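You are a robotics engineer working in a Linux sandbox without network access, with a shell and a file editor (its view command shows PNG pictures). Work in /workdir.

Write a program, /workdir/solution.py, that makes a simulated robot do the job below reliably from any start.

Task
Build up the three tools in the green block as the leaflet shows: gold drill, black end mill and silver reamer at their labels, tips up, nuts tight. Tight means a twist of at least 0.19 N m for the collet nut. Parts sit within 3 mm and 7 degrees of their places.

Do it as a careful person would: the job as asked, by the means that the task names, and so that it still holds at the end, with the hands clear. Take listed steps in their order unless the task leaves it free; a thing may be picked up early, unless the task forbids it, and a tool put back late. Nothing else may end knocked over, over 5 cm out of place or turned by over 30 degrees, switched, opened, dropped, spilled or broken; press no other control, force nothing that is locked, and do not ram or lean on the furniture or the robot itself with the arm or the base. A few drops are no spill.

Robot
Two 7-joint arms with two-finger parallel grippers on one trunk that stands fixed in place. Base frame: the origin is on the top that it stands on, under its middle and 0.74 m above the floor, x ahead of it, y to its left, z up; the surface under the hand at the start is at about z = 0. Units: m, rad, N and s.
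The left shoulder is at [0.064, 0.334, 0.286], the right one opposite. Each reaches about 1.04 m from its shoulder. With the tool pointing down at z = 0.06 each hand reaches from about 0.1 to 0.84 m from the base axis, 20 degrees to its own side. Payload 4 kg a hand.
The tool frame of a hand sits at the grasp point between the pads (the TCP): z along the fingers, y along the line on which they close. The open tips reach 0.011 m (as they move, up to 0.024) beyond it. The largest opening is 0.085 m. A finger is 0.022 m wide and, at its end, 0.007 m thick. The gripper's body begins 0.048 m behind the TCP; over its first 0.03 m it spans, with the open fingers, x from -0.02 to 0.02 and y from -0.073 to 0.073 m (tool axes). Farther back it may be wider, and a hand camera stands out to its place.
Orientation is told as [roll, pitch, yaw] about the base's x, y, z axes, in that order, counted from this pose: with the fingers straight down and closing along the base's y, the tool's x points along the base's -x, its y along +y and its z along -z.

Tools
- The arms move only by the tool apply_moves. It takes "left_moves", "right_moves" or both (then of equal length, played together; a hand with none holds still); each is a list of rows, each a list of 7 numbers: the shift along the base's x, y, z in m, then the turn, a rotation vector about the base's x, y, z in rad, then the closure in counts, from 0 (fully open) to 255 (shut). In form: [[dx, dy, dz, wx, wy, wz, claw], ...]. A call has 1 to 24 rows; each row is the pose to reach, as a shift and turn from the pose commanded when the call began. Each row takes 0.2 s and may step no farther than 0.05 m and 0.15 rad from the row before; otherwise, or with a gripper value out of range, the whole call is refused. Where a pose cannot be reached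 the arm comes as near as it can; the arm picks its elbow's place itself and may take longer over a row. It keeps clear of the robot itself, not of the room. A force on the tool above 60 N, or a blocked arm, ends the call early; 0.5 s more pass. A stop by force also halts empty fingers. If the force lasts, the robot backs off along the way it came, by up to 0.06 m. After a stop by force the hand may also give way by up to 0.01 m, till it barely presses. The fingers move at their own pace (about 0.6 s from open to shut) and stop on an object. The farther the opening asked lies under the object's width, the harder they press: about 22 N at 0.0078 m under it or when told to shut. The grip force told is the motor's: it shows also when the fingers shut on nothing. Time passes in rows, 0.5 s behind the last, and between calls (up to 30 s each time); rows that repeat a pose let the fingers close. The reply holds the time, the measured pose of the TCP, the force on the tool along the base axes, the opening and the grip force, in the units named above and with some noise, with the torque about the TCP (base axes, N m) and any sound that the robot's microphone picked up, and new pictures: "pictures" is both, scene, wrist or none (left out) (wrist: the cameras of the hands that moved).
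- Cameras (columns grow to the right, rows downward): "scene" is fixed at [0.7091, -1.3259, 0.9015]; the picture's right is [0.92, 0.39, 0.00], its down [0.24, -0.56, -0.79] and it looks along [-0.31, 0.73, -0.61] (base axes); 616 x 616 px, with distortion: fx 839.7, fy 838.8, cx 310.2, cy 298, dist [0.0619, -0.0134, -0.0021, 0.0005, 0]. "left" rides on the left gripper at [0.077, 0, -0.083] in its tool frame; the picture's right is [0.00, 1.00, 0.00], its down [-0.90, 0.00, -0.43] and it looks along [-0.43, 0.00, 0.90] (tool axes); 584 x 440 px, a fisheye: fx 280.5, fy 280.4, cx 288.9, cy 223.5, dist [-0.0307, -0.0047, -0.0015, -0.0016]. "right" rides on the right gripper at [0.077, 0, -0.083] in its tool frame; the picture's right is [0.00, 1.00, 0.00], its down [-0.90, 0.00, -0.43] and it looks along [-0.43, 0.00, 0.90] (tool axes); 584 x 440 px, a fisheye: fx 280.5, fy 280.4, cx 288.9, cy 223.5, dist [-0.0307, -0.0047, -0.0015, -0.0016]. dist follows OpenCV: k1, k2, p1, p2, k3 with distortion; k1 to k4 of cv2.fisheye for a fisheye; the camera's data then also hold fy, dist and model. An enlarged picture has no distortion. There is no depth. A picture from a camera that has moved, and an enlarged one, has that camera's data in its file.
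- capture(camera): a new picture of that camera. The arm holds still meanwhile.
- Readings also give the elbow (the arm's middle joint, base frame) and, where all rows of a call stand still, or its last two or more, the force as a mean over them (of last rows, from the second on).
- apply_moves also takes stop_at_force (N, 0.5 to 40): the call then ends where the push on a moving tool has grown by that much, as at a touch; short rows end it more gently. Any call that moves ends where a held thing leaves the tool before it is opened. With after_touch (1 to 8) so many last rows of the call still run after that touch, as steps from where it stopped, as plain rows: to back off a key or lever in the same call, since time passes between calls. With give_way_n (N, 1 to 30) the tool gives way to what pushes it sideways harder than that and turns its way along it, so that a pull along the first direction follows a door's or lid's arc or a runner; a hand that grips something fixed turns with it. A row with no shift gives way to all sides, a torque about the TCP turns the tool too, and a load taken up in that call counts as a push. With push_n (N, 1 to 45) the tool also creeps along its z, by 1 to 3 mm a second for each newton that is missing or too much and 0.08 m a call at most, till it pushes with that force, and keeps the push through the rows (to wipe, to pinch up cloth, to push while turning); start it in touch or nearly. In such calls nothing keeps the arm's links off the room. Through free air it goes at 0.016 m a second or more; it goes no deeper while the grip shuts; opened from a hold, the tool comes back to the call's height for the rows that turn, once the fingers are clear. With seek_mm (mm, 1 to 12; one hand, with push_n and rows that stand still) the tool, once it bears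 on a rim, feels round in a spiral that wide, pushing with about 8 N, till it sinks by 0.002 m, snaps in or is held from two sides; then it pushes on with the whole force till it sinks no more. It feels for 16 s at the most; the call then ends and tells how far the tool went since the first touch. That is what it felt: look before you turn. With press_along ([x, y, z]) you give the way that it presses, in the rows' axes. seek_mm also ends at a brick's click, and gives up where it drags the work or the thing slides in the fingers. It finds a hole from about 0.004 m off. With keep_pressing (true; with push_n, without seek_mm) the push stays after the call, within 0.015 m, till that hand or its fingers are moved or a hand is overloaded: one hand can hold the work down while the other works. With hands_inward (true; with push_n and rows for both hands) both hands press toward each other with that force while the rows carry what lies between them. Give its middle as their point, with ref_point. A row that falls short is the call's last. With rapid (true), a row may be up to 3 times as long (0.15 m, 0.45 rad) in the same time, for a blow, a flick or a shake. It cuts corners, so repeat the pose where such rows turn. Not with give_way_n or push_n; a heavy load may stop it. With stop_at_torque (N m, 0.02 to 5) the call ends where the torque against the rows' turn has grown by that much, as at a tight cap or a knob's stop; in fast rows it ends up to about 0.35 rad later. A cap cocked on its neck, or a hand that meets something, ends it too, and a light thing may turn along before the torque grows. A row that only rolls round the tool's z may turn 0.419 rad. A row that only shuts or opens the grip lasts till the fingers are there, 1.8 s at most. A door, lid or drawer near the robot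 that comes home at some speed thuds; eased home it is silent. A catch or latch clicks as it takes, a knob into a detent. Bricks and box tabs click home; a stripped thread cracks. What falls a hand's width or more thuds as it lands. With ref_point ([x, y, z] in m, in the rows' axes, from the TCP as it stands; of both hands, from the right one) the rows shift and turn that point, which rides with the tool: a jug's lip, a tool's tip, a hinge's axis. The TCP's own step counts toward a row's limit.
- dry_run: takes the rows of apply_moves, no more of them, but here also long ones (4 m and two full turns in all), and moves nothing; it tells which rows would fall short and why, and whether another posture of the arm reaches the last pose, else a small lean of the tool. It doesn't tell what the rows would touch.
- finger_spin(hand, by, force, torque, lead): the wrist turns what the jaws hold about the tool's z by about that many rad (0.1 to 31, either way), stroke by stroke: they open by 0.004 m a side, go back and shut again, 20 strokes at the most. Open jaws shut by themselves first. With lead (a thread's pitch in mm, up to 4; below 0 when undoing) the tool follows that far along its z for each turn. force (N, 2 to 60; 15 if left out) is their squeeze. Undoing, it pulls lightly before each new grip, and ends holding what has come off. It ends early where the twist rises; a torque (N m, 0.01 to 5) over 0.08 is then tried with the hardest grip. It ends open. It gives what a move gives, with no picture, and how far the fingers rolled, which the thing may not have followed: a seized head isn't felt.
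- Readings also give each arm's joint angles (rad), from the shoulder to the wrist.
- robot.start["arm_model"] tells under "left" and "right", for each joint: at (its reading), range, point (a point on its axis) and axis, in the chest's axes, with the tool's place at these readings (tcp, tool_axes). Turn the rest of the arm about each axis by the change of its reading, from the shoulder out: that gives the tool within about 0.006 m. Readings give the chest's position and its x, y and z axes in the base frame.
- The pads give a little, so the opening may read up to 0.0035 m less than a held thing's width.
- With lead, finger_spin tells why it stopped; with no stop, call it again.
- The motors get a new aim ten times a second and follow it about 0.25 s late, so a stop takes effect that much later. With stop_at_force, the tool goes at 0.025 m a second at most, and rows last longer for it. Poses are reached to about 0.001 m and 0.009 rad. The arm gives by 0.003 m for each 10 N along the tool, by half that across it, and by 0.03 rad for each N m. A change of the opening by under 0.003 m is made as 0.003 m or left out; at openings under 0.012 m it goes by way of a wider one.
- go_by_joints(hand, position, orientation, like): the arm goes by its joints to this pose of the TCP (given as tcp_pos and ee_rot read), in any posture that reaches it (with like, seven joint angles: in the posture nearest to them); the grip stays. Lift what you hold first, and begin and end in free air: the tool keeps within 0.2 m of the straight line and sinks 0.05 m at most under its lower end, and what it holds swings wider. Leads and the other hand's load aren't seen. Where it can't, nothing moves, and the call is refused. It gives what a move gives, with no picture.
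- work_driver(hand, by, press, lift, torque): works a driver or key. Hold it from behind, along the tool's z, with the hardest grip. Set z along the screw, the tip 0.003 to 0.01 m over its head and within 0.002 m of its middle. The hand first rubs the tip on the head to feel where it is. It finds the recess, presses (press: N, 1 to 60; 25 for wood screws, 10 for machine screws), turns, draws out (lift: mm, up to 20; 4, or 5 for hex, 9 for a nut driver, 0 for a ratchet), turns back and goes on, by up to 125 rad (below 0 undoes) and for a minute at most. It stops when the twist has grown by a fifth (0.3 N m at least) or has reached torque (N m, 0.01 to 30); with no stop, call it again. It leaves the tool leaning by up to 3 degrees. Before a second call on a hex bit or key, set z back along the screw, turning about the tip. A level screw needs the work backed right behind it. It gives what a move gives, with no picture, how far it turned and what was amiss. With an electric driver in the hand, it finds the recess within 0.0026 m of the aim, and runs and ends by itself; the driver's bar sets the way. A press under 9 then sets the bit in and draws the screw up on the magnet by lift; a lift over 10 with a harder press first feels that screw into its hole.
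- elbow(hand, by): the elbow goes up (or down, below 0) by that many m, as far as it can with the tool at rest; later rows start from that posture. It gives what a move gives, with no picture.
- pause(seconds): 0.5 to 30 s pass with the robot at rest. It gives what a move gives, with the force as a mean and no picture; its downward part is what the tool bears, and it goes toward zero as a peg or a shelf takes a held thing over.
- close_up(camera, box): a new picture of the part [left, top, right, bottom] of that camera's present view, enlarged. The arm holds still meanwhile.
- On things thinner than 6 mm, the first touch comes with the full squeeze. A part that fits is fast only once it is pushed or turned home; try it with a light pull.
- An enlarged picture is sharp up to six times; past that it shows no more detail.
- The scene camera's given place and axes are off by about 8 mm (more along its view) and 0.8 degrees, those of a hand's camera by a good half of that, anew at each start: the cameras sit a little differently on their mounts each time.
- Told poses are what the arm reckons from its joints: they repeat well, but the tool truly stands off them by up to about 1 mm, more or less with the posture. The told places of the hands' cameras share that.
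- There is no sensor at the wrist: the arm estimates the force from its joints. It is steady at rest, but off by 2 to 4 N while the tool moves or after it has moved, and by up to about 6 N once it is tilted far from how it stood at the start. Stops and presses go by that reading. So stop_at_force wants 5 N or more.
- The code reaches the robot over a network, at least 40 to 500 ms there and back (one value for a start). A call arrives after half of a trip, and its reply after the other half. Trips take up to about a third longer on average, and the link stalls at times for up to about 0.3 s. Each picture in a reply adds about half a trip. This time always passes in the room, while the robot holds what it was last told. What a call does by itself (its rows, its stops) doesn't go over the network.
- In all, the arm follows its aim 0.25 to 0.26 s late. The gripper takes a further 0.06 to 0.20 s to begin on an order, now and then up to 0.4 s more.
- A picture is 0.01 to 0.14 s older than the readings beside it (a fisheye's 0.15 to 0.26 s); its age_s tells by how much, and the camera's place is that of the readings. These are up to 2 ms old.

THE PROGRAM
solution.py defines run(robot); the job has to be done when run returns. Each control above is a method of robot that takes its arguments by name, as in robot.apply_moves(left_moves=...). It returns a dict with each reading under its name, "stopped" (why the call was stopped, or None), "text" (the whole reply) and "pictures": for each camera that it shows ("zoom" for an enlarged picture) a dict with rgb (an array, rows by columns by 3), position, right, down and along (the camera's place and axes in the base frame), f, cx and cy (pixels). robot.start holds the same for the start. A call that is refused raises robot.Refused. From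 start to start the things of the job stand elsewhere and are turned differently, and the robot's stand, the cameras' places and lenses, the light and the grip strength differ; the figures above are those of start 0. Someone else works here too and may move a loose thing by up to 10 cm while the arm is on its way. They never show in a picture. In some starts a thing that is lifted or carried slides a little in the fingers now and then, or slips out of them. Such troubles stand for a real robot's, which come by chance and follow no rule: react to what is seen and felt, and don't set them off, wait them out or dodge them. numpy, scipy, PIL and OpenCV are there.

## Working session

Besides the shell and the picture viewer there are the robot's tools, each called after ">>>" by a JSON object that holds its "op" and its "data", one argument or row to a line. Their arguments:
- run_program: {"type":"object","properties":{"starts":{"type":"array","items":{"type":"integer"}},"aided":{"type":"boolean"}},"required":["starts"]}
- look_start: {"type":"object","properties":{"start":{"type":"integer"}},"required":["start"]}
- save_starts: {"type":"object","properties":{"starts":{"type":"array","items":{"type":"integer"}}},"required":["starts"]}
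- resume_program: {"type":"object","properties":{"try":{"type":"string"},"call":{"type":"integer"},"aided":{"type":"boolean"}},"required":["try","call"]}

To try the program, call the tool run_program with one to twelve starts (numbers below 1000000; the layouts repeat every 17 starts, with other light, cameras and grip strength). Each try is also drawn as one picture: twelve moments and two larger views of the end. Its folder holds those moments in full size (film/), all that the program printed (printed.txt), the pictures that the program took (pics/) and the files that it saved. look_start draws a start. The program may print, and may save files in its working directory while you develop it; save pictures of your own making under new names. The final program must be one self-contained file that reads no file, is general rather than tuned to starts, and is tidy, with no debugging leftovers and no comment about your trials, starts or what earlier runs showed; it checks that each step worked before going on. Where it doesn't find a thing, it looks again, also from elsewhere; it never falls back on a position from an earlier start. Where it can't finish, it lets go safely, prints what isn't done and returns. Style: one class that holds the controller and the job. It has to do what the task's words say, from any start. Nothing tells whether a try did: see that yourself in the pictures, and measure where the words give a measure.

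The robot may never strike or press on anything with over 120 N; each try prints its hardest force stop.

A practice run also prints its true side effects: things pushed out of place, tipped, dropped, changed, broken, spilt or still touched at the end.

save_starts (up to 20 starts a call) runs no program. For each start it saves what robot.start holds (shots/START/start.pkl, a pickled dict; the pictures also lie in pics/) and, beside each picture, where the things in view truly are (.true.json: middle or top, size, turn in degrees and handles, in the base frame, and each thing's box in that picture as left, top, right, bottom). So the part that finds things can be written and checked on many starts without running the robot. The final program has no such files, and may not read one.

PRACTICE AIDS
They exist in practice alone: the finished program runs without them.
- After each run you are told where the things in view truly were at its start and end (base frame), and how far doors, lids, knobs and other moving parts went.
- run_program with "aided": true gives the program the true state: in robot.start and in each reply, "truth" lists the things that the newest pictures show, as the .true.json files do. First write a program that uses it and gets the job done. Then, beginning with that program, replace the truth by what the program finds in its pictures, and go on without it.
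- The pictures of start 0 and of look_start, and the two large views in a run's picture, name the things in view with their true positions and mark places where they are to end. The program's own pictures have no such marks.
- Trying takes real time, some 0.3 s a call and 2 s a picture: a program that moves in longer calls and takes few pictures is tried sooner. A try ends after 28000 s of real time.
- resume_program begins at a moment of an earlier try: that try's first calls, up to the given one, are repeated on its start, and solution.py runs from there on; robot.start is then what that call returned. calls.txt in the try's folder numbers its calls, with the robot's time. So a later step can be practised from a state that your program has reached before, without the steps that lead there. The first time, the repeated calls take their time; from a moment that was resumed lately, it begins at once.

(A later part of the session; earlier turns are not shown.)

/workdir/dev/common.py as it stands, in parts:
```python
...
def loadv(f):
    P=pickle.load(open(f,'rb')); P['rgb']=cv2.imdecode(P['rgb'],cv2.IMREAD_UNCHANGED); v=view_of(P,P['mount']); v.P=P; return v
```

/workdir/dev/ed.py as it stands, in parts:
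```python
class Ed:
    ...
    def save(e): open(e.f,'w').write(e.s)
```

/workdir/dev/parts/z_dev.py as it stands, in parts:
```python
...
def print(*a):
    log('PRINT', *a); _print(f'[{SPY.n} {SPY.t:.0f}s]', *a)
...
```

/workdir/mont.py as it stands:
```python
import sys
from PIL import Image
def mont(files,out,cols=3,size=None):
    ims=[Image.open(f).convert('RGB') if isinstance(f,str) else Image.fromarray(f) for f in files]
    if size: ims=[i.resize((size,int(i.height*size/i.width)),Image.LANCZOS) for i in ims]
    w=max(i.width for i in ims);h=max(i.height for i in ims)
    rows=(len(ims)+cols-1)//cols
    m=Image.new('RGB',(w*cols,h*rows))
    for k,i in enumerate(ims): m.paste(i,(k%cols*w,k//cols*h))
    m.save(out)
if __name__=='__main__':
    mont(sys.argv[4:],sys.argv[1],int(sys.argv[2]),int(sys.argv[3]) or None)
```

```bash
cd /workdir; sed -n '/^\[77 /,/^\[123 /p' runs/024_start2/log.txt | cut -c1-330; echo; sed -n '/^\[65 /,/^\[72 /p' runs/024_start6/log.txt | cut -c1-400
```

```text
[77 128s 215r] sight chuck mid [ 0.3316 -0.3042  0.0631] tilt 0.0 score 0.84 ERR [-0.4 -0.2  0.1] true tilt 0 slot err -82 foot 0.0141 axis off [0. 0. 0.]
[77 128s 215r] ===== install ['chuck', -0.095]
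[77 128s 217r] take chuck mid [ 0.2342 -0.3958  0.049 ] tilt 0.0 score 0.42 ERR [-1.8  0.2  0. ] true tilt 0 slot err 1 socket -0.095
[78 135s 223r]     go_by 0 off 0.8 dq 0.04 [ 0.2346 -0.3967  0.1379] [-0.002 -0.173  2.88 ] F [ 0.3 -1.5  1.2] Tz -0.07 w 0.0432 0.1 q [-0.31  0.15  0.04  2.39  0.01  0.78  0.08] 
[81 137s 227r]     apply 3  [ 0.2349 -0.3974  0.1377] [-0.002 -0.173  2.88 ] F [ 0.1 -1.2  1.6] Tz -0.09 w 0.0432 0.0 q [-0.31  0.15  0.04  2.39  0.01  0.78  0.09] 
[81 137s 227r] hover chuck mid [ 0.2346 -0.3977  0.049 ] tilt 0.0 score 0.37 ERR [-1.4 -1.7  0. ] true tilt 0 slot err 4
[82 139s 228r]     apply 8 {'stop_at_force': 9} [ 0.2357 -0.3975  0.0941] [-0.002 -0.177  2.888] F [ 0.2 -2.1  1.8] Tz -0.04 w 0.0432 0.1 q [-0.31  0.29  0.04  2.45  0.01  0.57  0.1 ] 
[83 141s 231r]     apply 2  [ 0.2355 -0.3976  0.0945] [ 0.005 -0.173  2.887] F [ 0.4 -1.4  2.7] Tz -0.08 w 0.0313 39.0 q [-0.3   0.29  0.05  2.46  0.02  0.57  0.08] 
[84 144s 235r]     apply 11  [ 0.2356 -0.3971  0.2213] [ 0.005 -0.176  2.887] F [-0.8 -0.3 -3.4] Tz -0.15 w 0.0313 38.8 q [-0.29 -0.04  0.05  2.22  0.02  1.14  0.07] 
[84 144s 235r] seen chuck mid [ 0.2346 -0.3977  0.049 ] tilt 0.0 score 0.37 ERR [-1.4 -1.7  0. ] true tilt 0 slot err 4
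[84 144s 235r] taken [ 0.2355 -0.3976  0.0945  0.005  -0.173   2.887 ] held [0.0154 0.     0.0932] [-0.1721  0.     -0.9851]
[85 144s 237r] held chuck mid [ 0.2341 -0.3988  0.1761] tilt 0.4 score 0.23 ERR [-0.9 -0.8  0.1] true tilt 0 slot err 4 dfoot [ 0.4  1.6 -0.3] daxis [-0.01   0.004  0.002] True
[85 144s 237r] dead chuck mid [ 0.2346 -0.3971  0.1758] tilt 0.3 score 0.37 ERR [-0.4  0.9 -0.2] true tilt 0 slot err 4
[86 147s 242r]     go_by 0 off 0.8 dq 0.09 [ 0.2641 -0.2363  0.2208] [-0.003 -0.173 -2.054] F [ 0.8 -2.4 -0.8] Tz -0.16 w 0.0313 39.0 q [ 0.47  0.03 -0.08  2.15  0.1   1.11  0.49] 
[88 147s 244r] held chuck mid [ 0.2645 -0.2376  0.1753] tilt 0.4 score 0.23 ERR [ 0.5 -0.6 -0.7] true tilt 1 slot err 4 dfoot [ 0.2  0.9 -0. ] daxis [-0.004  0.004  0.001] True
[88 147s 244r] dead chuck mid [ 0.2636 -0.237   0.1753] tilt 0.2 score 0.37 ERR [-0.4 -0.  -0.7] true tilt 1 slot err 4
[89 148s 246r]     apply 3  [ 0.2639 -0.2357  0.2216] [-0.003 -0.173 -2.056] F [ 0.6 -2.8 -1.5] Tz -0.17 w 0.0313 39.3 q [ 0.47  0.03 -0.08  2.15  0.1   1.11  0.49] 
[90 155s 256r]     apply 24 {'stop_at_force': 7} [ 0.2645 -0.2359  0.1157] [ 0.003 -0.175 -2.05 ] F [-0.1 -1.6 -1.3] Tz -0.04 w 0.0313 38.8 q [ 0.54  0.27 -0.02  2.35  0.15  0.68  0.41] stopped in row 23 (right hand): the force on the tool changed by as much as was asked; the commanded pose now lies on the row's line, as far alo
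[91 156s 257r]     apply 2  [ 0.2645 -0.2359  0.1157] [ 0.003 -0.175 -2.05 ] F [ 0.2 -1.6  1.7] Tz -0.06 w 0.0432 0.1 q [ 0.54  0.27 -0.02  2.35  0.15  0.68  0.41] 
[92 159s 259r]     apply 10  [ 0.2644 -0.2361  0.2213] [ 0.003 -0.173 -2.06 ] F [ 1.  -0.1 -0.6] Tz -0.12 w 0.0432 0.0 q [ 0.51  0.03 -0.04  2.15  0.1   1.11  0.48] 
[93 159s 261r] sight chuck mid [ 0.2656 -0.2378  0.067 ] tilt 0.0 score 0.68 ERR [-0.4 -1.8 -2. ] true tilt 3 slot err -79 foot 0.018 axis off [0. 0. 0.]
[93 159s 261r] PRINT Once more: the chuck sits too high.
[94 161s 263r]     apply 2  [ 0.2644 -0.236   0.2212] [ 0.005 -0.173 -2.058] F [ 1.1 -0.1 -0.5] Tz -0.13 w 0.0491 0.0 q [ 0.51  0.03 -0.04  2.15  0.1   1.11  0.48] 
[94 161s 263r] take chuck mid [ 0.2656 -0.2378  0.067 ] tilt 0.0 score 0.68 ERR [-0.4 -1.8 -2. ] true tilt 3 slot err -1 socket -0.095
[95 162s 264r]     apply 2  [ 0.2644 -0.236   0.2213] [ 0.005 -0.173 -2.058] F [ 1.  -0.1 -0.6] Tz -0.13 w 0.0432 0.0 q [ 0.51  0.03 -0.04  2.15  0.1   1.11  0.48] 
[96 164s 266r]     go_by 0 off 0.7 dq 0.02 [ 0.2657 -0.2385  0.1498] [ 0.002 -0.002 -2.245] F [ 0.2 -0.5  2. ] Tz -0.06 w 0.0432 0.0 q [0.43 0.07 0.02 2.4  0.   0.67 0.48] 
[99 166s 270r]     apply 3  [ 0.2667 -0.2381  0.15  ] [ 0.002 -0.002 -2.254] F [-0.1 -0.5  1.7] Tz -0.06 w 0.0432 0.2 q [0.43 0.07 0.02 2.4  0.   0.67 0.47] 
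[99 166s 270r] hover chuck mid [ 0.2671 -0.2381  0.067 ] tilt 0.0 score 0.36 ERR [ 1.1 -2.1 -2. ] true tilt 3 slot err 33
[100 168s 272r]     apply 7 {'stop_at_force': 9} [ 0.2672 -0.2378  0.1116] [-0.005  0.003 -2.253] F [ 1.4 -1.1  2.2] Tz -0.06 w 0.0432 0.0 q [ 0.42  0.19  0.01  2.47 -0.02  0.48  0.5 ] 
[101 169s 273r]     apply 2  [ 0.2664 -0.2372  0.1121] [-0.009  0.003 -2.251] F [-0.6  0.6  2.4] Tz -0.07 w 0.0313 38.9 q [ 0.41  0.19  0.01  2.46 -0.02  0.49  0.51] 
[102 172s 277r]     apply 10  [ 0.267  -0.2375  0.2213] [-0.004  0.005 -2.252] F [-0.7 -0.3 -5.5] Tz -0.11 w 0.0313 38.9 q [ 0.41 -0.09  0.    2.24 -0.01  0.98  0.49] 
[102 172s 277r] seen chuck mid [ 0.2671 -0.2381  0.067 ] tilt 0.0 score 0.36 ERR [ 1.1 -2.1 -2. ] true tilt 3 slot err 33
[102 172s 277r] taken [ 0.2664 -0.2372  0.1121 -0.009   0.003  -2.251 ] held [-0.0005  0.      0.0941] [ 0.003 -0.    -1.   ]
[103 172s 279r] held chuck mid [ 0.2666 -0.2388  0.1764] tilt 0.4 score 0.21 ERR [-1.4 -1.8 -2.6] true tilt 2 slot err 33 dfoot [-1.   0.6 -0.1] daxis [-0.002  0.002 -0.   ] True
[103 172s 279r] dead chuck mid [ 0.2668 -0.2375  0.1762] tilt 0.3 score 0.36 ERR [-1.2 -0.5 -2.8] true tilt 2 slot err 33
[104 175s 283r]     go_by 0 off 0.1 dq 0.06 [ 0.264  -0.2367  0.2211] [-0.004  0.    -2.772] F [-0.1 -1.3 -4.8] Tz -0.13 w 0.0313 38.9 q [ 0.37 -0.09 -0.04  2.25 -0.01  0.98 -0.04] 
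[106 175s 285r] held chuck mid [ 0.2632 -0.2374  0.176 ] tilt 1.8 score 0.21 ERR [-1.8 -0.4 -3. ] true tilt 2 slot err 33 dfoot [-0.4 -0.8  0. ] daxis [-0.004  0.028  0.   ] True
[106 175s 285r] dead chuck mid [ 0.2636 -0.2367  0.176 ] tilt 0.3 score 0.36 ERR [-1.4  0.3 -3. ] true tilt 2 slot err 33
[107 176s 287r]     apply 3  [ 0.2638 -0.2364  0.221 ] [ 0.007  0.007 -2.777] F [-0.1 -1.7 -4.3] Tz -0.08 w 0.0313 39.0 q [ 0.38 -0.09 -0.05  2.25  0.    0.98 -0.07] 
[108 183s 298r]     apply 24 {'stop_at_force': 7} [ 0.2644 -0.2371  0.1131] [-0.002  0.003 -2.768] F [ 0.7  0.6 -0.6] Tz -0.08 w 0.0313 38.7 q [ 0.38  0.18 -0.05  2.47  0.01  0.49 -0.06] stopped in row 23 (right hand): the force on the tool changed by as much as was asked; the commanded pose now lies on the row's line, as far al
[109 184s 299r]     apply 2  [ 0.2645 -0.2371  0.1132] [-0.002  0.003 -2.77 ] F [1.  0.6 2.7] Tz -0.07 w 0.0432 0.1 q [ 0.38  0.18 -0.05  2.47  0.01  0.49 -0.06] 
[110 187s 303r]     apply 10  [ 0.2637 -0.2367  0.221 ] [-0.002  0.003 -2.768] F [ 0.4 -0.9 -1.7] Tz -0.13 w 0.0428 0.1 q [ 0.36 -0.09 -0.05  2.25 -0.01  0.98 -0.04] 
[111 187s 304r] sight chuck mid [ 0.264  -0.2375  0.0691] tilt 0.0 score 0.85 ERR [-1.  -0.5 -0.9] true tilt 0 slot err -50 foot 0.0201 axis off [0. 0. 0.]
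[111 187s 304r] PRINT Once more: the chuck sits too high.
[112 188s 306r]     apply 2  [ 0.2637 -0.2367  0.2209] [-0.002  0.003 -2.776] F [ 0.2 -0.9 -1.8] Tz -0.12 w 0.0491 0.1 q [ 0.36 -0.09 -0.05  2.25 -0.01  0.98 -0.05] 
[112 188s 306r] take chuck mid [ 0.264  -0.2375  0.0691] tilt 0.0 score 0.85 ERR [-1.  -0.5 -0.9] true tilt 0 slot err 0 socket -0.095
[113 190s 307r]     apply 2  [ 0.2637 -0.2367  0.2209] [-0.002  0.003 -2.776] F [ 0.2 -0.9 -1.7] Tz -0.13 w 0.0428 0.0 q [ 0.36 -0.09 -0.05  2.25 -0.01  0.98 -0.05] 
[114 192s 309r]     go_by 0 off 0.3 dq 0.06 [ 0.2639 -0.2373  0.1516] [ 0.     0.    -2.735] F [ 0.  -0.8  2.6] Tz -0.03 w 0.0432 0.1 q [ 0.36  0.06 -0.06  2.4   0.    0.68 -0.02] 
[117 193s 313r]     apply 3  [ 0.2654 -0.239   0.1517] [ 0.     0.    -2.737] F [-0.7 -0.9  1.5] Tz -0.06 w 0.0432 0.1 q [ 0.36  0.07 -0.06  2.4   0.    0.68 -0.01] 
[117 193s 313r] hover chuck mid [ 0.2648 -0.2388  0.0691] tilt 0.0 score 0.41 ERR [-0.2 -1.8 -0.9] true tilt 0 slot err 1
[118 195s 315r]     apply 7 {'stop_at_force': 9} [ 0.2648 -0.2393  0.1137] [ 0.    -0.002 -2.737] F [-0.5  0.2  1.8] Tz -0.11 w 0.0428 0.2 q [ 0.43  0.18  0.02  2.47 -0.01  0.5   0.  ] 
[119 197s 318r]     apply 2  [ 0.2642 -0.2384  0.114 ] [ 0.002  0.    -2.744] F [-1.6  0.9  1.2] Tz -0.16 w 0.0316 38.4 q [ 0.44  0.18  0.02  2.47 -0.01  0.5  -0.01] 
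[120 198s 320r]     apply 10  [ 0.264  -0.2391  0.1776] [ 0.005  0.002 -2.742] F [ 0.1  0.2 -0.8] Tz -0.12 w 0.0 29.4 q [ 0.44 -0.    0.02  2.35  0.01  0.8  -0.02] stopped in row 5 (right hand): the held thing left the tool; the commanded pose is now the measured one
[120 198s 320r] seen chuck mid [ 0.2648 -0.2388  0.0691] tilt 0.0 score 0.41 ERR [-0.2 -1.8 -0.9] true tilt 0 slot err 1
[120 198s 320r] PRINT Once more: the chuck has slipped out of the fingers.
[121 200s 321r]     apply 2  [ 0.2642 -0.239   0.1777] [ 0.005  0.002 -2.742] F [-0.1  0.2 -0.5] Tz -0.13 w 0.006 0.0 q [ 0.44 -0.    0.02  2.35  0.01  0.8  -0.02] 
[122 200s 322r]     apply 1  [ 0.2642 -0.239   0.1777] [ 0.005  0.002 -2.742] F [ 0.   0.2 -0.6] Tz -0.12 w 0.006 0.0 q [ 0.44 -0.    0.02  2.35  0.01  0.8  -0.02] 
[123 202s 323r]     apply 2  [ 0.2641 -0.239   0.1776] [ 0.005  0.002 -2.742] F [ 0.   0.4 -0.5] Tz -0.12 w 0.0852 0.0 q [ 0.44 -0.    0.02  2.35  0.01  0.8  -0.02] 

[65 124s 194r]     apply 8 {'stop_at_force': 9} [ 0.2362 -0.0681  0.0948] [ 0.    -0.002 -1.73 ] F [1.1 1.2 0.3] Tz -0.08 w 0.0435 0.0 q [ 0.95  0.39 -0.03  2.23  0.03  0.53  0.41] 
[66 126s 196r]     apply 2  [ 0.2361 -0.0679  0.095 ] [ 0.    0.   -1.73] F [1.  1.3 0.3] Tz -0.13 w 0.0313 37.0 q [ 0.95  0.39 -0.03  2.23  0.03  0.53  0.41] 
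[67 129s 201r]     apply 11  [ 0.236  -0.0677  0.221 ] [ 0.    -0.002 -1.73 ] F [ 0.8 -0.6 -4.9] Tz -0.35 w 0.0313 36.3 q [ 0.92  0.13 -0.06  2.02  0.01  0.99  0.42] 
[67 129s 201r] seen chuck mid [ 0.2359 -0.0678  0.049 ] tilt 0.0 score 0.47 ERR [-0.1 -0.8  0. ] true tilt 0 slot err -2
[67 129s 201r] taken [ 0.2361 -0.0679  0.095   0.      0.     -1.73  ] held [0.0001 0.     0.095 ] [ 0.  0. -1.]
[68 129s 204r] held chuck mid [ 0.236  -0.068   0.1749] tilt 0.7 score 0.24 ERR [-0.  -1.  -1.1] true tilt 1 slot err -2 dfoot [-0.3 -0.6  0.1] daxis [0.    0.012 0.   ] True
[68 129s 204r] dead chuck mid [ 0.236  -0.0677  0.175 ] tilt 0.1 score 0.47 ERR [ 0.  -0.7 -1. ] true tilt 1 slot err -2
[69 131s 208r]     go_by 0 off 165.3 dq 0.86 [ 0.2629 -0.1065  0.2251] [-0.002  0.003 -2.084] F [0.8 0.1 0.1] Tz -0.25 w 0.0 28.7 q [ 0.84  0.09  0.02  2.06 -0.    1.    0.24] heard: thud|stopped (right hand): the held thing left the tool; the commanded pose is now the measured one
[69 131s 208r] PRINT Once more: the chuck has slipped out of the fingers.
[70 133s 209r]     apply 2  [ 0.2624 -0.1059  0.2244] [-0.003  0.004 -2.08 ] F [0.8 0.2 0.2] Tz -0.22 w 0.0059 0.1 q [ 0.84  0.09  0.02  2.06 -0.    1.    0.24] 
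[71 134s 211r]     apply 2  [ 0.2624 -0.1059  0.2244] [-0.003  0.004 -2.08 ] F [0.7 0.2 0.2] Tz -0.22 w 0.0853 0.0 q [ 0.84  0.09  0.02  2.06 -0.    0.99  0.24] 
[72 141s 217r]     go_by 0 off 0.3 dq 0.07 [ 0.2467 -0.3735  0.2397] [0.487 0.271 1.4  ] F [ 0.4  3.  -1.9] Tz -0.05 w 0.0853 0.0 q [ 0.06  0.22  0.06  2.01  0.14  1.44 -1.86] 
```

```bash
cd /workdir; python3 mont.py /tmp/m.png 4 450 runs/024_start2/o_00{82,85,88,93}*.jpg runs/024_start2/o_01{00,03,06,11,17}*.jpg runs/024_start2/o_009[4-9]*.jpg runs/024_start2/o_011[2-6]*.jpg 2>&1 | tail -1; ls runs/024_start2/o_00[89]* runs/024_start2/o_01[012]*
```

```text
FileNotFoundError: [Errno 2] No such file or directory: 'runs/024_start2/o_0082*.jpg'
runs/024_start2/o_0081_hover.jpg
runs/024_start2/o_0085_held.jpg
runs/024_start2/o_0088_held.jpg
runs/024_start2/o_0093_sight.jpg
runs/024_start2/o_0099_hover.jpg
runs/024_start2/o_0103_held.jpg
runs/024_start2/o_0106_held.jpg
runs/024_start2/o_0111_sight.jpg
runs/024_start2/o_0117_hover.jpg
```

```bash
cd /workdir; python3 mont.py /tmp/m.png 4 480 runs/024_start2/o_0081_hover.jpg runs/024_start2/o_0088_held.jpg runs/024_start2/o_0093_sight.jpg runs/024_start2/o_0099_hover.jpg runs/024_start2/o_0103_held.jpg runs/024_start2/o_0106_held.jpg runs/024_start2/o_0111_sight.jpg runs/024_start2/o_0117_hover.jpg; python3 - <<'E'
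import sys; sys.path.insert(0,'/workdir/dev')
from common import *
ims=[loadv(f'/workdir/runs/024_start2/v_{n:04d}.pkl').rgb for n in(93,98)]
print(ims[0].shape); Image.fromarray(np.hstack(ims)).save('/tmp/m2.png')
E
```

```text
(584, 584, 3)
```

View /tmp/m.png

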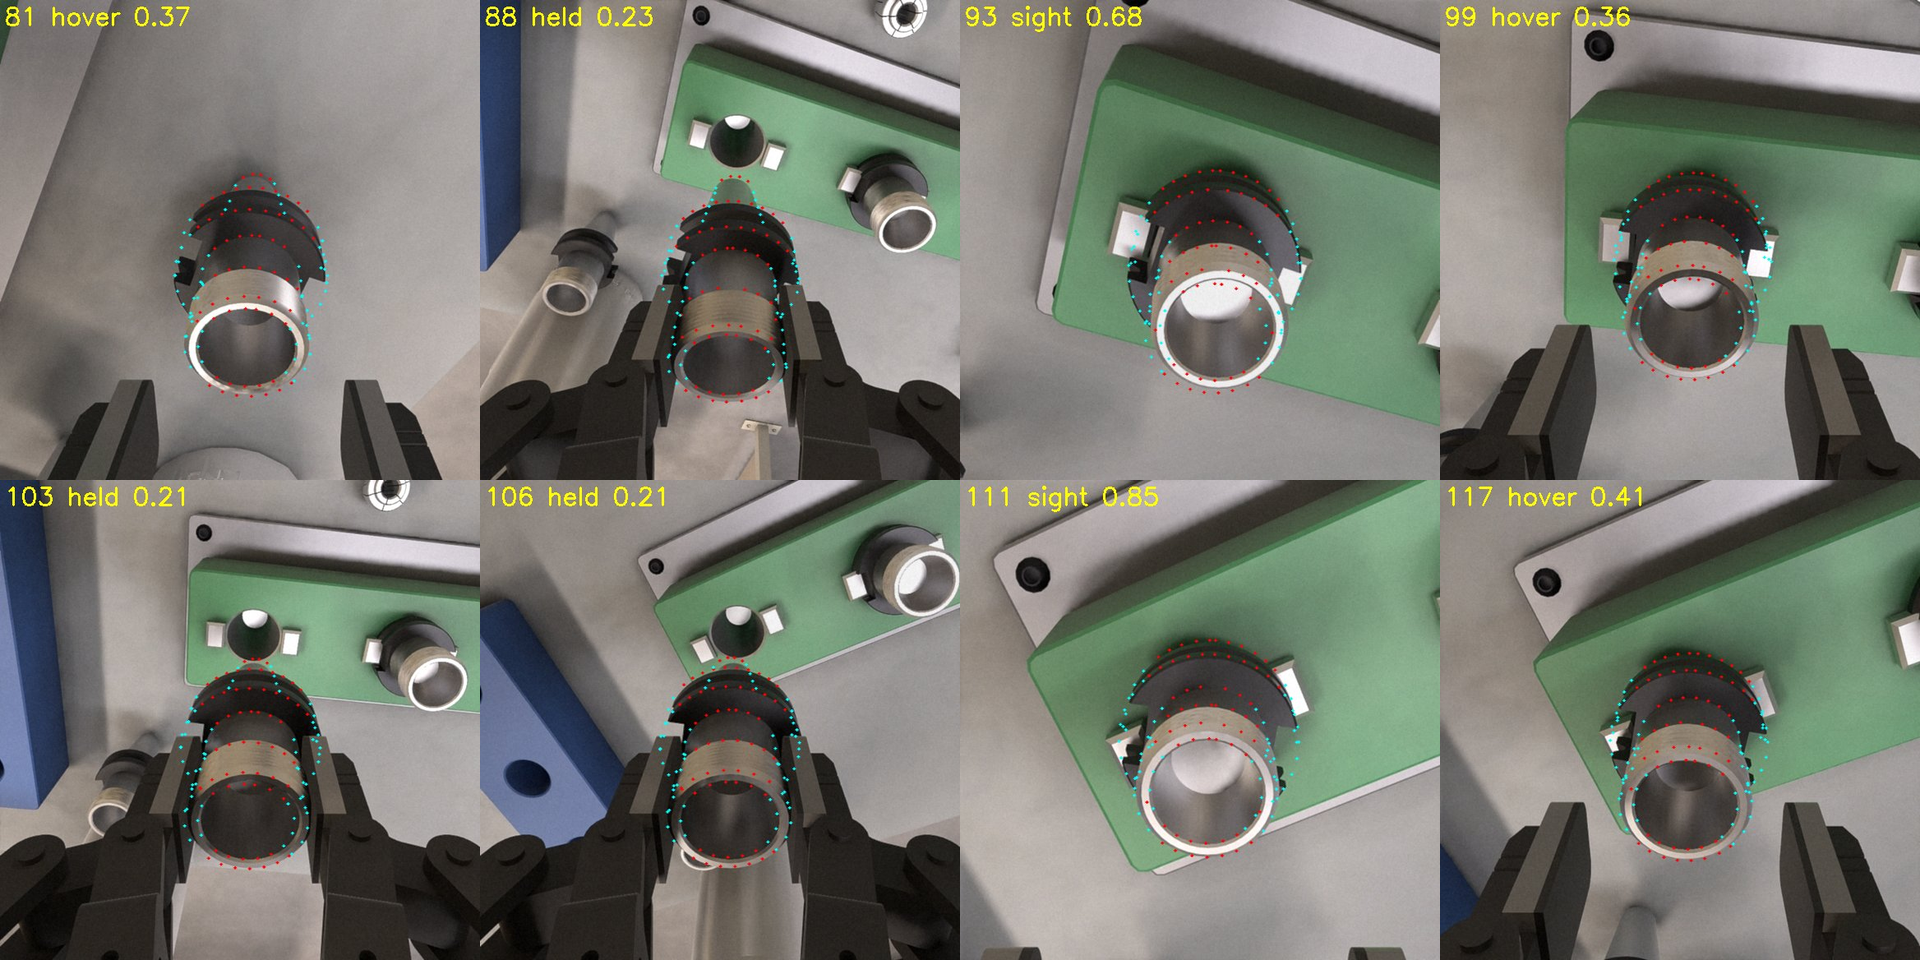

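View /tmp/m2.png

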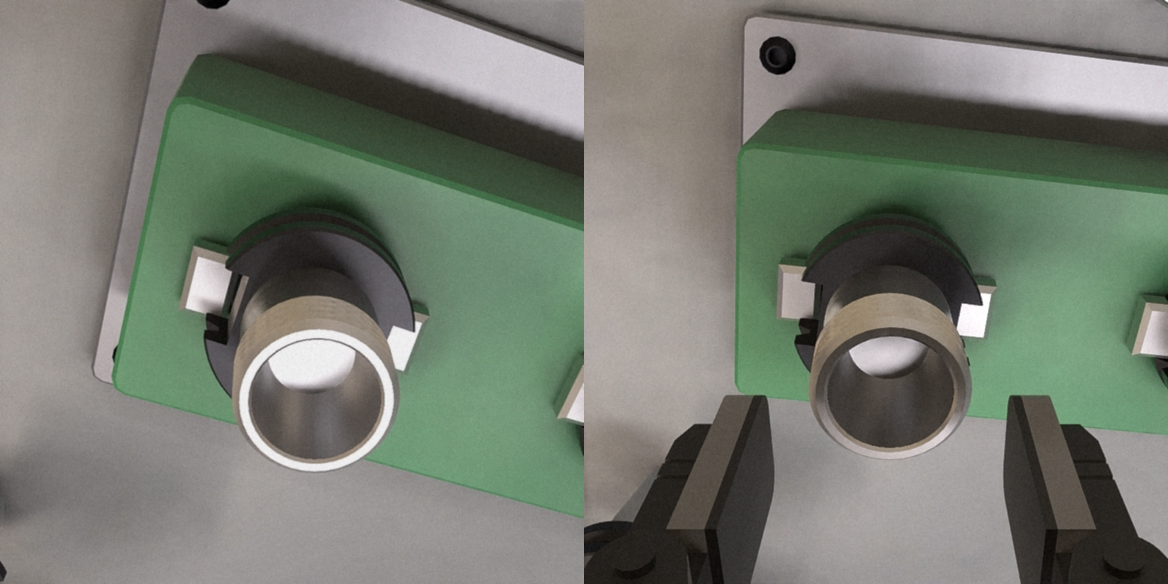

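```bash
cd /workdir; f() { sed -n "/^\[$2 /,/^\[$3 /p" runs/024_start$1/log.txt | grep -v -E 'seen ' | sed -E 's/; the commanded pose.*//; s/ q \[[^]]*\]//' | cut -c1-250; echo; }; f 9 77 102; f 10 111 127; f 10 184 204; f 10 312 324
```

```text
[77 131s 227r] sight chuck mid [ 0.2971 -0.2682  0.0642] tilt 0.0 score 0.70 ERR [0.1 0.8 1.2] true tilt 0 slot err -83 foot 0.0152 axis off [0. 0. 0.]
[77 131s 227r] ===== install ['chuck', -0.095]
[77 131s 227r] take chuck mid [ 0.4039 -0.2097  0.0218] tilt 73.0 score 0.45 ERR [-0.1  0.3 -0.2] true tilt 73 socket -0.095
[78 141s 236r]     go_by 0 off 0.2 dq 0.05 [ 0.4344 -0.1816  0.1467] [0.354 0.361 0.993] F [ 1.8 -0.5  0.1] Tz 0.03 w 0.0432 0.0 
[81 142s 241r]     apply 3  [ 0.4335 -0.1812  0.1464] [0.363 0.362 0.997] F [ 2.2 -0.1  0.4] Tz 0.02 w 0.0432 0.2 
[81 142s 241r] hover chuck mid [ 0.4033 -0.2089  0.0218] tilt 73.0 score 0.43 ERR [-0.7  1.1 -0.2] true tilt 73
[82 148s 245r]     apply 19 {'stop_at_force': 9} [ 0.4344 -0.1805  0.0367] [0.356 0.361 0.995] F [ 0.3  0.  -0.4] Tz 0.23 w 0.0432 0.0 
[83 149s 246r]     apply 2  [ 0.4342 -0.1806  0.0366] [0.356 0.361 1.002] F [-0.5  0.5 -0.6] Tz 0.19 w 0.0312 25.9 
[84 152s 253r]     apply 15  [ 0.4341 -0.1805  0.2212] [0.352 0.359 1.   ] F [-0.3 -0.1 -6.2] Tz 0.04 w 0.0312 25.6 
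[85 152s 254r] held chuck mid [ 0.4051 -0.1968  0.1898] tilt 45.0 score 0.29 ERR [-1.9  1.2 -1.2] true tilt 43 dfoot [-37.1   1.   27.1] daxis [ 0.427 -0.002 -0.298] False
[85 152s 254r] dead chuck mid [ 0.4035 -0.209   0.2062] tilt 72.8 score 0.43 ERR [ -3.5 -11.   15.2] true tilt 43
[85 152s 254r] taken [ 0.4342 -0.1806  0.0366  0.356   0.361   1.002 ] held [0.0331 0.001  0.0888] [-0.3393 -0.0017 -0.9407]
[86 155s 258r]     go_by 0 off 0.6 dq 0.03 [ 0.2749 -0.2408  0.2553] [0.394 0.454 1.   ] F [ 0.8 -1.  -5. ] Tz 0.02 w 0.0312 26.2 
[87 162s 269r]     go_by 0 off 0.4 dq 0.02 [ 0.2292 -0.1997  0.2219] [ 0.002 -0.347 -2.978] F [ 2.7 -1.  -3.1] Tz 0.04 w 0.0312 25.7 
[89 162s 271r] held chuck mid [ 0.231  -0.2005  0.1759] tilt 0.4 score 0.22 ERR [-0.  -0.5 -2.1] true tilt 4 slot err -2 dfoot [ 0.7  0.2 -0. ] daxis [-0.001 -0.003  0.   ] True
[89 162s 271r] dead chuck mid [ 0.2304 -0.2006  0.1762] tilt 0.2 score 0.29 ERR [-0.6 -0.6 -1.8] true tilt 4 slot err -2
[90 164s 274r]     apply 3  [ 0.2283 -0.1996  0.2216] [-0.012 -0.349 -2.974] F [ 3.2 -1.6 -3.3] Tz -0.01 w 0.0312 26.3 
[91 171s 284r]     apply 24 {'stop_at_force': 7} [ 0.228  -0.2002  0.1146] [ 0.002 -0.342 -2.979] F [ 1.4 -0.1 -3. ] Tz 0.2 w 0.0312 26.1 stopped in row 23 (right hand): the force on the tool changed by as much as was asked
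[92 172s 286r]     apply 2  [ 0.228  -0.2003  0.1146] [ 0.002 -0.342 -2.979] F [ 1.1 -0.3  0.4] Tz 0.18 w 0.0432 0.1 
[93 175s 288r]     apply 10  [ 0.2279 -0.1988  0.2219] [-0.005 -0.347 -2.976] F [-0.1  1.2 -0.3] Tz 0.2 w 0.0432 0.1 
[94 175s 290r] sight chuck mid [ 0.2301 -0.2007  0.0643] tilt 0.0 score 0.73 ERR [0.1 1.3 1.3] true tilt 0 slot err -82 foot 0.0153 axis off [0. 0. 0.]
[94 175s 290r] ===== install ['chuck', 0.095]
[94 175s 290r] take chuck mid [ 0.2419 -0.0632  0.0218] tilt 73.0 score 0.40 ERR [-0.1 -0.2 -0.2] true tilt 73 socket 0.095
[95 179s 293r]     go_by 0 off 0.4 dq 0.04 [ 0.2884 -0.07    0.1508] [-0.719 -0.382 -2.625] F [0.9 0.9 0.3] Tz 0.39 w 0.0432 0.0 
[98 181s 297r]     apply 3  [ 0.288  -0.0688  0.151 ] [-0.728 -0.386 -2.622] F [1.1 1.2 0.4] Tz 0.44 w 0.0432 0.1 
[98 181s 297r] hover chuck mid [ 0.2416 -0.0624  0.0218] tilt 73.0 score 0.43 ERR [-0.4  0.6 -0.2] true tilt 73
[99 186s 303r]     apply 19 {'stop_at_force': 9} [ 0.288  -0.0701  0.0421] [-0.731 -0.38  -2.627] F [ 1.2 -2.2 -0.7] Tz 0.19 w 0.0432 0.0 
[100 187s 304r]     apply 2  [ 0.2882 -0.0701  0.0422] [-0.731 -0.379 -2.628] F [ 1.5 -2.2 -0.8] Tz 0.15 w 0.0316 25.2 
[101 189s 307r]     apply 15  [ 0.2885 -0.07    0.1271] [-0.721 -0.377 -2.632] F [1.7 0.2 1.8] Tz 0.27 w 0.0 20.5 stopped in row 7 (right hand): the held thing left the tool
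[101 189s 307r] PRINT Once more: the chuck has slipped out of the fingers.
[102 190s 308r]     apply 2  [ 0.2882 -0.0695  0.1269] [-0.723 -0.379 -2.63 ] F [ 1.4 -0.1  1.6] Tz 0.2 w 0.006 0.0 

[111 206s 311r] sight chuck mid [ 0.2315 -0.2016  0.0652] tilt 0.0 score 0.70 ERR [ 0.5 -1.6 -3.8] true tilt 3 slot err -85 foot 0.0162 axis off [0. 0. 0.]
[111 206s 311r] ===== install ['chuck', 0.095]
[111 206s 311r] take chuck mid [ 0.1109 -0.1813  0.0218] tilt 73.0 score 0.45 ERR [-0.1 -0.3 -0.2] true tilt 73 socket 0.095
[112 209s 313r]     go_by 0 off 0.6 dq 0.01 [ 0.1333 -0.2493  0.1799] [-0.501 -0.325 -1.583] F [0.2 0.8 0.9] Tz 0.13 w 0.0431 0.0 
[113 212s 315r]     go_by 0 off 0.6 dq 0.01 [ 0.1041 -0.1903  0.183 ] [-0.805 -0.068 -2.136] F [-1.9  2.4  0.9] Tz 0.07 w 0.0431 0.0 
[114 214s 317r]     go_by 0 off 0.3 dq 0.02 [ 0.1182 -0.2333  0.152 ] [-1.12   0.061 -2.435] F [-3.1  0.9  0.1] Tz -0.29 w 0.0431 0.1 
[117 216s 321r]     apply 3  [ 0.1174 -0.2333  0.152 ] [-1.119  0.061 -2.433] F [-3.1  1.   0.9] Tz -0.3 w 0.0431 0.0 
[117 216s 321r] hover chuck mid [ 0.1097 -0.1813  0.0218] tilt 73.0 score 0.43 ERR [-1.3 -0.3 -0.2] true tilt 73
[118 221s 325r]     apply 19 {'stop_at_force': 9} [ 0.1166 -0.2332  0.0435] [-1.127  0.068 -2.433] F [-5.6  1.4  4.6] Tz -0.39 w 0.0448 0.0 
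[119 223s 327r]     apply 2  [ 0.1175 -0.2338  0.042 ] [-1.126  0.066 -2.433] F [-6.   3.2 -1.1] Tz -0.51 w 0.0 19.3 
[120 224s 328r]     apply 2  [ 0.1176 -0.2338  0.042 ] [-1.126  0.066 -2.433] F [-5.7  3.2 -0.8] Tz -0.49 w 0.0431 0.1 
[120 224s 328r] PRINT Once more: the fingers did not get hold of the chuck.
[121 226s 329r]     apply 2  [ 0.1175 -0.2338  0.042 ] [-1.126  0.066 -2.433] F [-5.9  3.1 -1. ] Tz -0.51 w 0.0493 0.1 
[122 228s 331r]     apply 6  [ 0.117  -0.233   0.2118] [-1.117  0.066 -2.435] F [-2.7  2.7  0.1] Tz -0.3 w 0.0493 0.1 
[122 228s 331r] take chuck mid [ 0.1097 -0.1813  0.0218] tilt 73.0 score 0.43 ERR [-1.3 -0.3 -0.2] true tilt 73 socket 0.095
[123 229s 332r]     apply 2  [ 0.1172 -0.233   0.2115] [-1.122  0.066 -2.434] F [-2.9  2.9 -0.2] Tz -0.3 w 0.0431 0.0 
[124 231s 333r]     go_by 0 off 0.4 dq 0.00 [ 0.1174 -0.2334  0.1518] [-1.125  0.061 -2.424] F [-6.2  2.4 -0.7] Tz -0.6 w 0.0431 0.0 
[126 231s 335r] PRINT Once more: the chuck is no longer where it was.
[127 233s 337r]     apply 2  [ 0.1174 -0.2334  0.1519] [-1.122  0.061 -2.424] F [-6.3  2.3 -0.8] Tz -0.62 w 0.0493 0.1 

[184 347s 473r]     go_by 0 off 0.4 dq 0.02 [ 0.1009 -0.1936  0.143 ] [-0.194 -0.466 -1.855] F [2.1 0.1 0.9] Tz -0.2 w 0.0431 0.0 
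[187 349s 477r]     apply 3  [ 0.1008 -0.1934  0.143 ] [-0.18  -0.471 -1.863] F [2.4 0.  0. ] Tz -0.2 w 0.0431 0.1 
[187 349s 477r] hover chuck mid [ 0.1126 -0.1572  0.0218] tilt 73.0 score 0.42 ERR [-0.4 -1.2 -0.2] true tilt 74
[188 354s 481r]     apply 18 {'stop_at_force': 9} [ 0.1003 -0.1941  0.0368] [-0.192 -0.468 -1.857] F [ 2.  -1.6  1.9] Tz -0.15 w 0.0431 0.1 
[189 356s 483r]     apply 2  [ 0.1003 -0.1942  0.0367] [-0.192 -0.468 -1.857] F [ 2.1 -1.7  2. ] Tz -0.17 w 0.0311 29.0 
[190 359s 488r]     apply 15  [ 0.0999 -0.1947  0.2207] [-0.188 -0.469 -1.86 ] F [ 2.  -2.  -4.9] Tz -0.36 w 0.0311 28.6 
[191 359s 492r] held chuck mid [ 0.1115 -0.1565  0.2044] tilt 72.9 score 0.24 ERR [0.5 1.5 3.4] true tilt 67 dfoot [ 1.5 -0.4  1.1] daxis [-0.     0.    -0.003] True
[191 359s 492r] dead chuck mid [ 0.1118 -0.1575  0.2058] tilt 73.0 score 0.42 ERR [0.8 0.5 4.8] true tilt 67
[191 359s 492r] taken [ 0.1003 -0.1942  0.0367 -0.192  -0.468  -1.857 ] held [ 0.0912 -0.0004 -0.0119] [-0.9851  0.0001  0.172 ]
[192 375s 528r]     go_by 0 off 0.5 dq 0.02 [ 0.2673 -0.3038  0.2146] [-0.087 -0.419 -2.243] F [ 0.9 -0.2 -4.5] Tz 0.0 w 0.0311 28.7 
[193 378s 533r]     go_by 0 off 1.0 dq 0.01 [ 0.2747 -0.543   0.2222] [-0.002 -0.468 -2.62 ] F [ 1.3  1.  -4. ] Tz -0.04 w 0.0311 28.9 
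[195 385s 542r]     apply 24 {'stop_at_force': 7} [ 0.2732 -0.5411  0.0846] [ 0.    -0.47  -2.618] F [ 0.7  0.3 -4.8] Tz -0.08 w 0.0311 29.2 stopped in row 8 (right hand): the force on the tool changed by as much as was asked
[196 386s 544r]     apply 2  [ 0.2744 -0.5415  0.0847] [ 0.    -0.47  -2.618] F [0.3 0.7 0.3] Tz -0.04 w 0.0437 0.0 
[197 389s 547r]     apply 12  [ 0.274  -0.542   0.2215] [ 0.    -0.47  -2.618] F [-0.8  0.2 -0.6] Tz -0.09 w 0.0437 0.0 
[197 389s 547r] PRINT Once more: the chuck could not be taken as it lay.
[198 391s 549r]     apply 2  [ 0.2737 -0.5419  0.2217] [ 0.    -0.47  -2.618] F [-1.   0.4 -0.3] Tz -0.09 w 0.0496 0.1 
[198 391s 549r] take chuck mid [ 0.3087 -0.5219  0.0218] tilt 73.0 score 0.24 ERR [  11.7 -252.9  -41.2] true tilt 0 slot err -18 socket 0.095
[199 392s 551r]     apply 2  [ 0.2737 -0.5419  0.2217] [ 0.    -0.47  -2.618] F [-0.8  0.2 -0.3] Tz -0.11 w 0.0437 0.1 
[200 396s 554r]     go_by 0 off 0.5 dq 0.05 [ 0.2515 -0.4815  0.1541] [-0.142 -0.337  2.208] F [-1.4  1.  -1.1] Tz -0.2 w 0.0437 0.1 
[201 399s 557r]     go_by 0 off 0.7 dq 0.02 [ 0.2728 -0.5431  0.1393] [ 0.002 -0.581  0.52 ] F [-0.4  0.   1.8] Tz -0.1 w 0.0437 0.2 
[203 399s 559r] PRINT Once more: the chuck is no longer where it was.
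[204 401s 561r]     apply 2  [ 0.2728 -0.543   0.1392] [ 0.002 -0.581  0.521] F [-0.5 -0.3  1.7] Tz -0.08 w 0.0496 0.1 

[312 605s 845r] held collet mid [ 0.2323 -0.2026  0.1446] tilt 0.0 score 0.31 ERR [ 0.3  0.4 -0.4] true tilt 0 dfoot [-0.8 -0.7  0. ] daxis [0.003 0.004 0.   ] True
[312 605s 845r] dead collet mid [ 0.2315 -0.2031  0.1446] tilt 0.3 score 0.28 ERR [-0.5 -0.1 -0.4] true tilt 0
[313 607s 848r]     apply 3  [ 0.2321 -0.2026  0.1713] [-0.007  0.005  1.309] F [ 1.2 -3.8 -0.1] Tz -0.06 w 0.0249 28.6 
[314 609s 852r]     apply 24 {'stop_at_force': 7} [ 0.2322 -0.2021  0.1626] [0.002 0.007 1.307] F [ 0.6 -3.2  0.1] Tz -0.05 w 0.0249 29.1 stopped in row 9 (right hand): the force on the tool changed by as much as was asked
[315 617s 868r]     apply 2 {'push_n': 8, 'seek_mm': 4, 'press_along': [0, 0, -1]} [ 0.2289 -0.2042  0.1544] [0.002 0.    1.309] F [-0.4 -0.1  0.2] Tz -0.03 w 0.0249 28.9 the right tool went since the first touch: [-0.0035, -0.0022, -0.0079]|stopped 
[315 617s 868r] PRINT Once more: the collet does not go in.
[316 618s 870r]     apply 1  [ 0.2284 -0.2043  0.1748] [0.002 0.002 1.309] F [ 0.1 -0.5 -0.5] Tz -0.19 w 0.0249 28.4 
[317 619s 872r]     go_by 0 off 0.6 dq 0.15 [ 0.2319 -0.2029  0.1716] [0.002 0.002 1.309] F [ 0.3 -1.1 -0.4] Tz -0.07 w 0.0249 29.1 
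[319 619s 875r] held collet mid [ 0.2322 -0.2024  0.1435] tilt 6.2 score 0.28 ERR [ 1.2  2.6 -2.5] true tilt 9 dfoot [ 0.7 -0.2  1.3] daxis [-0.111 -0.001  0.006] False
[319 619s 875r] dead collet mid [ 0.2317 -0.2035  0.1449] tilt 0.2 score 0.28 ERR [ 0.7  1.5 -1.1] true tilt 9
[320 621s 877r]     apply 3  [ 0.2305 -0.2     0.1712] [0.    0.009 1.309] F [ 0.4 -0.8 -0.9] Tz -0.11 w 0.0249 28.8 
[321 627s 888r]     apply 24 {'stop_at_force': 7} [ 0.2301 -0.1994  0.1372] [-0.004  0.     1.309] F [1.  0.9 2.5] Tz -0.03 w 0.0249 28.3 
[322 629s 891r]     apply 2  [ 0.23   -0.1994  0.1371] [-0.004  0.     1.309] F [-0.3 -2.6  1.4] Tz -0.04 w 0.0356 0.1 
[323 630s 893r]     apply 5  [ 0.2297 -0.2017  0.1708] [0.002 0.009 1.311] F [-2.  -0.5 -0.1] Tz -0.12 w 0.0356 0.0 
[324 630s 896r] sight collet mid [ 0.2298 -0.2012  0.105 ] tilt 0.0 score 0.41 ERR [-0.2  0.8 -1. ] true tilt 0 foot 0.0875 axis off [-0.2  0.8  0. ]
```

```bash
cd /workdir; python3 mont.py /tmp/m.png 5 390 runs/024_start9/o_0{085,089,181,198,202,205}_held.jpg runs/024_start10/o_0{191,272,277}_held.jpg runs/024_start6/o_0{176,179,197}_held.jpg runs/024_start10/o_0111_sight.jpg runs/024_start6/o_0186_sight.jpg runs/024_start10/o_0383_held.jpg; grep -h -E '^\[(181|198|202|205) .*held chuck' runs/024_start9/log.txt;  grep -h -E '^\[(191|272|277) .*held chuck' runs/024_start10/log.txt; grep -h -E '^\[(176|179|197) .*held chuck' runs/024_start6/log.txt; grep -h -E '^\[(383|386) .*held' runs/024_start10/log.txt
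```

```text
[181 337s 516r] held chuck mid [ 0.2752 -0.0133  0.2053] tilt 74.9 score 0.21 ERR [ 0.2 -0.3 -0.7] true tilt 73 dfoot [ 1.   0.2 25.8] daxis [-0.011 -0.    -0.262] False
[198 392s 615r] held chuck mid [ 0.4428 -0.6129  0.1965] tilt 48.2 score 0.29 ERR [ 1.8  1.1 -0.5] true tilt 47 dfoot [-26.9   0.1  16.1] daxis [ 0.383 -0.004 -0.2  ] False
[202 399s 628r] held chuck mid [ 0.3651 -0.337   0.1776] tilt 3.9 score 0.31 ERR [ 0.1 -1.  -1.4] true tilt 4 slot err 4 dfoot [-5.7  1.2  0.5] daxis [ 0.061  0.002 -0.014] False
[205 401s 633r] held chuck mid [ 0.3646 -0.3344  0.1758] tilt 0.3 score 0.30 ERR [ 1.6 -0.4 -1.2] true tilt 0 slot err 4 dfoot [0.5 0.1 0.4] daxis [-0.001  0.     0.   ] True
[191 359s 492r] held chuck mid [ 0.1115 -0.1565  0.2044] tilt 72.9 score 0.24 ERR [0.5 1.5 3.4] true tilt 67 dfoot [ 1.5 -0.4  1.1] daxis [-0.     0.    -0.003] True
[272 527s 709r] held chuck mid [ 0.2645 -0.5507  0.218 ] tilt 89.9 score 0.32 ERR [2.5 0.3 1. ] true tilt 90 dfoot [-1.   0.1 -0.1] daxis [ 0.002 -0.003  0.002] True
[277 537s 730r] held chuck mid [ 0.3646 -0.3369  0.1767] tilt 0.4 score 0.29 ERR [ 1.6  0.1 -1.3] true tilt 1 slot err 1 dfoot [ 0.6 -0.7 -0.2] daxis [0.003 0.001 0.003] True
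[176 346s 486r] held chuck mid [ 0.3241 -0.0845  0.2157] tilt 85.7 score 0.21 ERR [-3.9  2.5  1.7] true tilt 83 dfoot [ 3.6 -0.2  6.2] daxis [-0.057 -0.003 -0.065] False
[179 355s 505r] held chuck mid [ 0.3653 -0.3352  0.1759] tilt 0.3 score 0.25 ERR [ 0.3 -2.2 -4.1] true tilt 2 slot err 5 dfoot [ 0.6  0.7 -0. ] daxis [-0.003  0.003 -0.003] True
[197 387s 549r] held chuck mid [ 0.3644 -0.333   0.1758] tilt 1.2 score 0.25 ERR [-1.6  2.   6.8] true tilt 2 slot err -4 dfoot [ 0.9 -0.8  0.3] daxis [-0.008  0.017  0.   ] True
[383 733s 1075r] held reamer mid [ 0.4265 -0.4918  0.1476] tilt 5.0 score 0.45 ERR [ 0.5 -0.8 -8.4] true tilt 1 dfoot [-4.7 -0.4 19.7] daxis [ 0.087 -0.008  0.004] False
[386 736s 1081r] held reamer mid [ 0.3655 -0.3362  0.1547] tilt 5.0 score 0.51 ERR [ 1.5 -0.2 -9.3] true tilt 1 dfoot [-4.5 -1.2 19.9] daxis [ 0.088 -0.009  0.004] False
```

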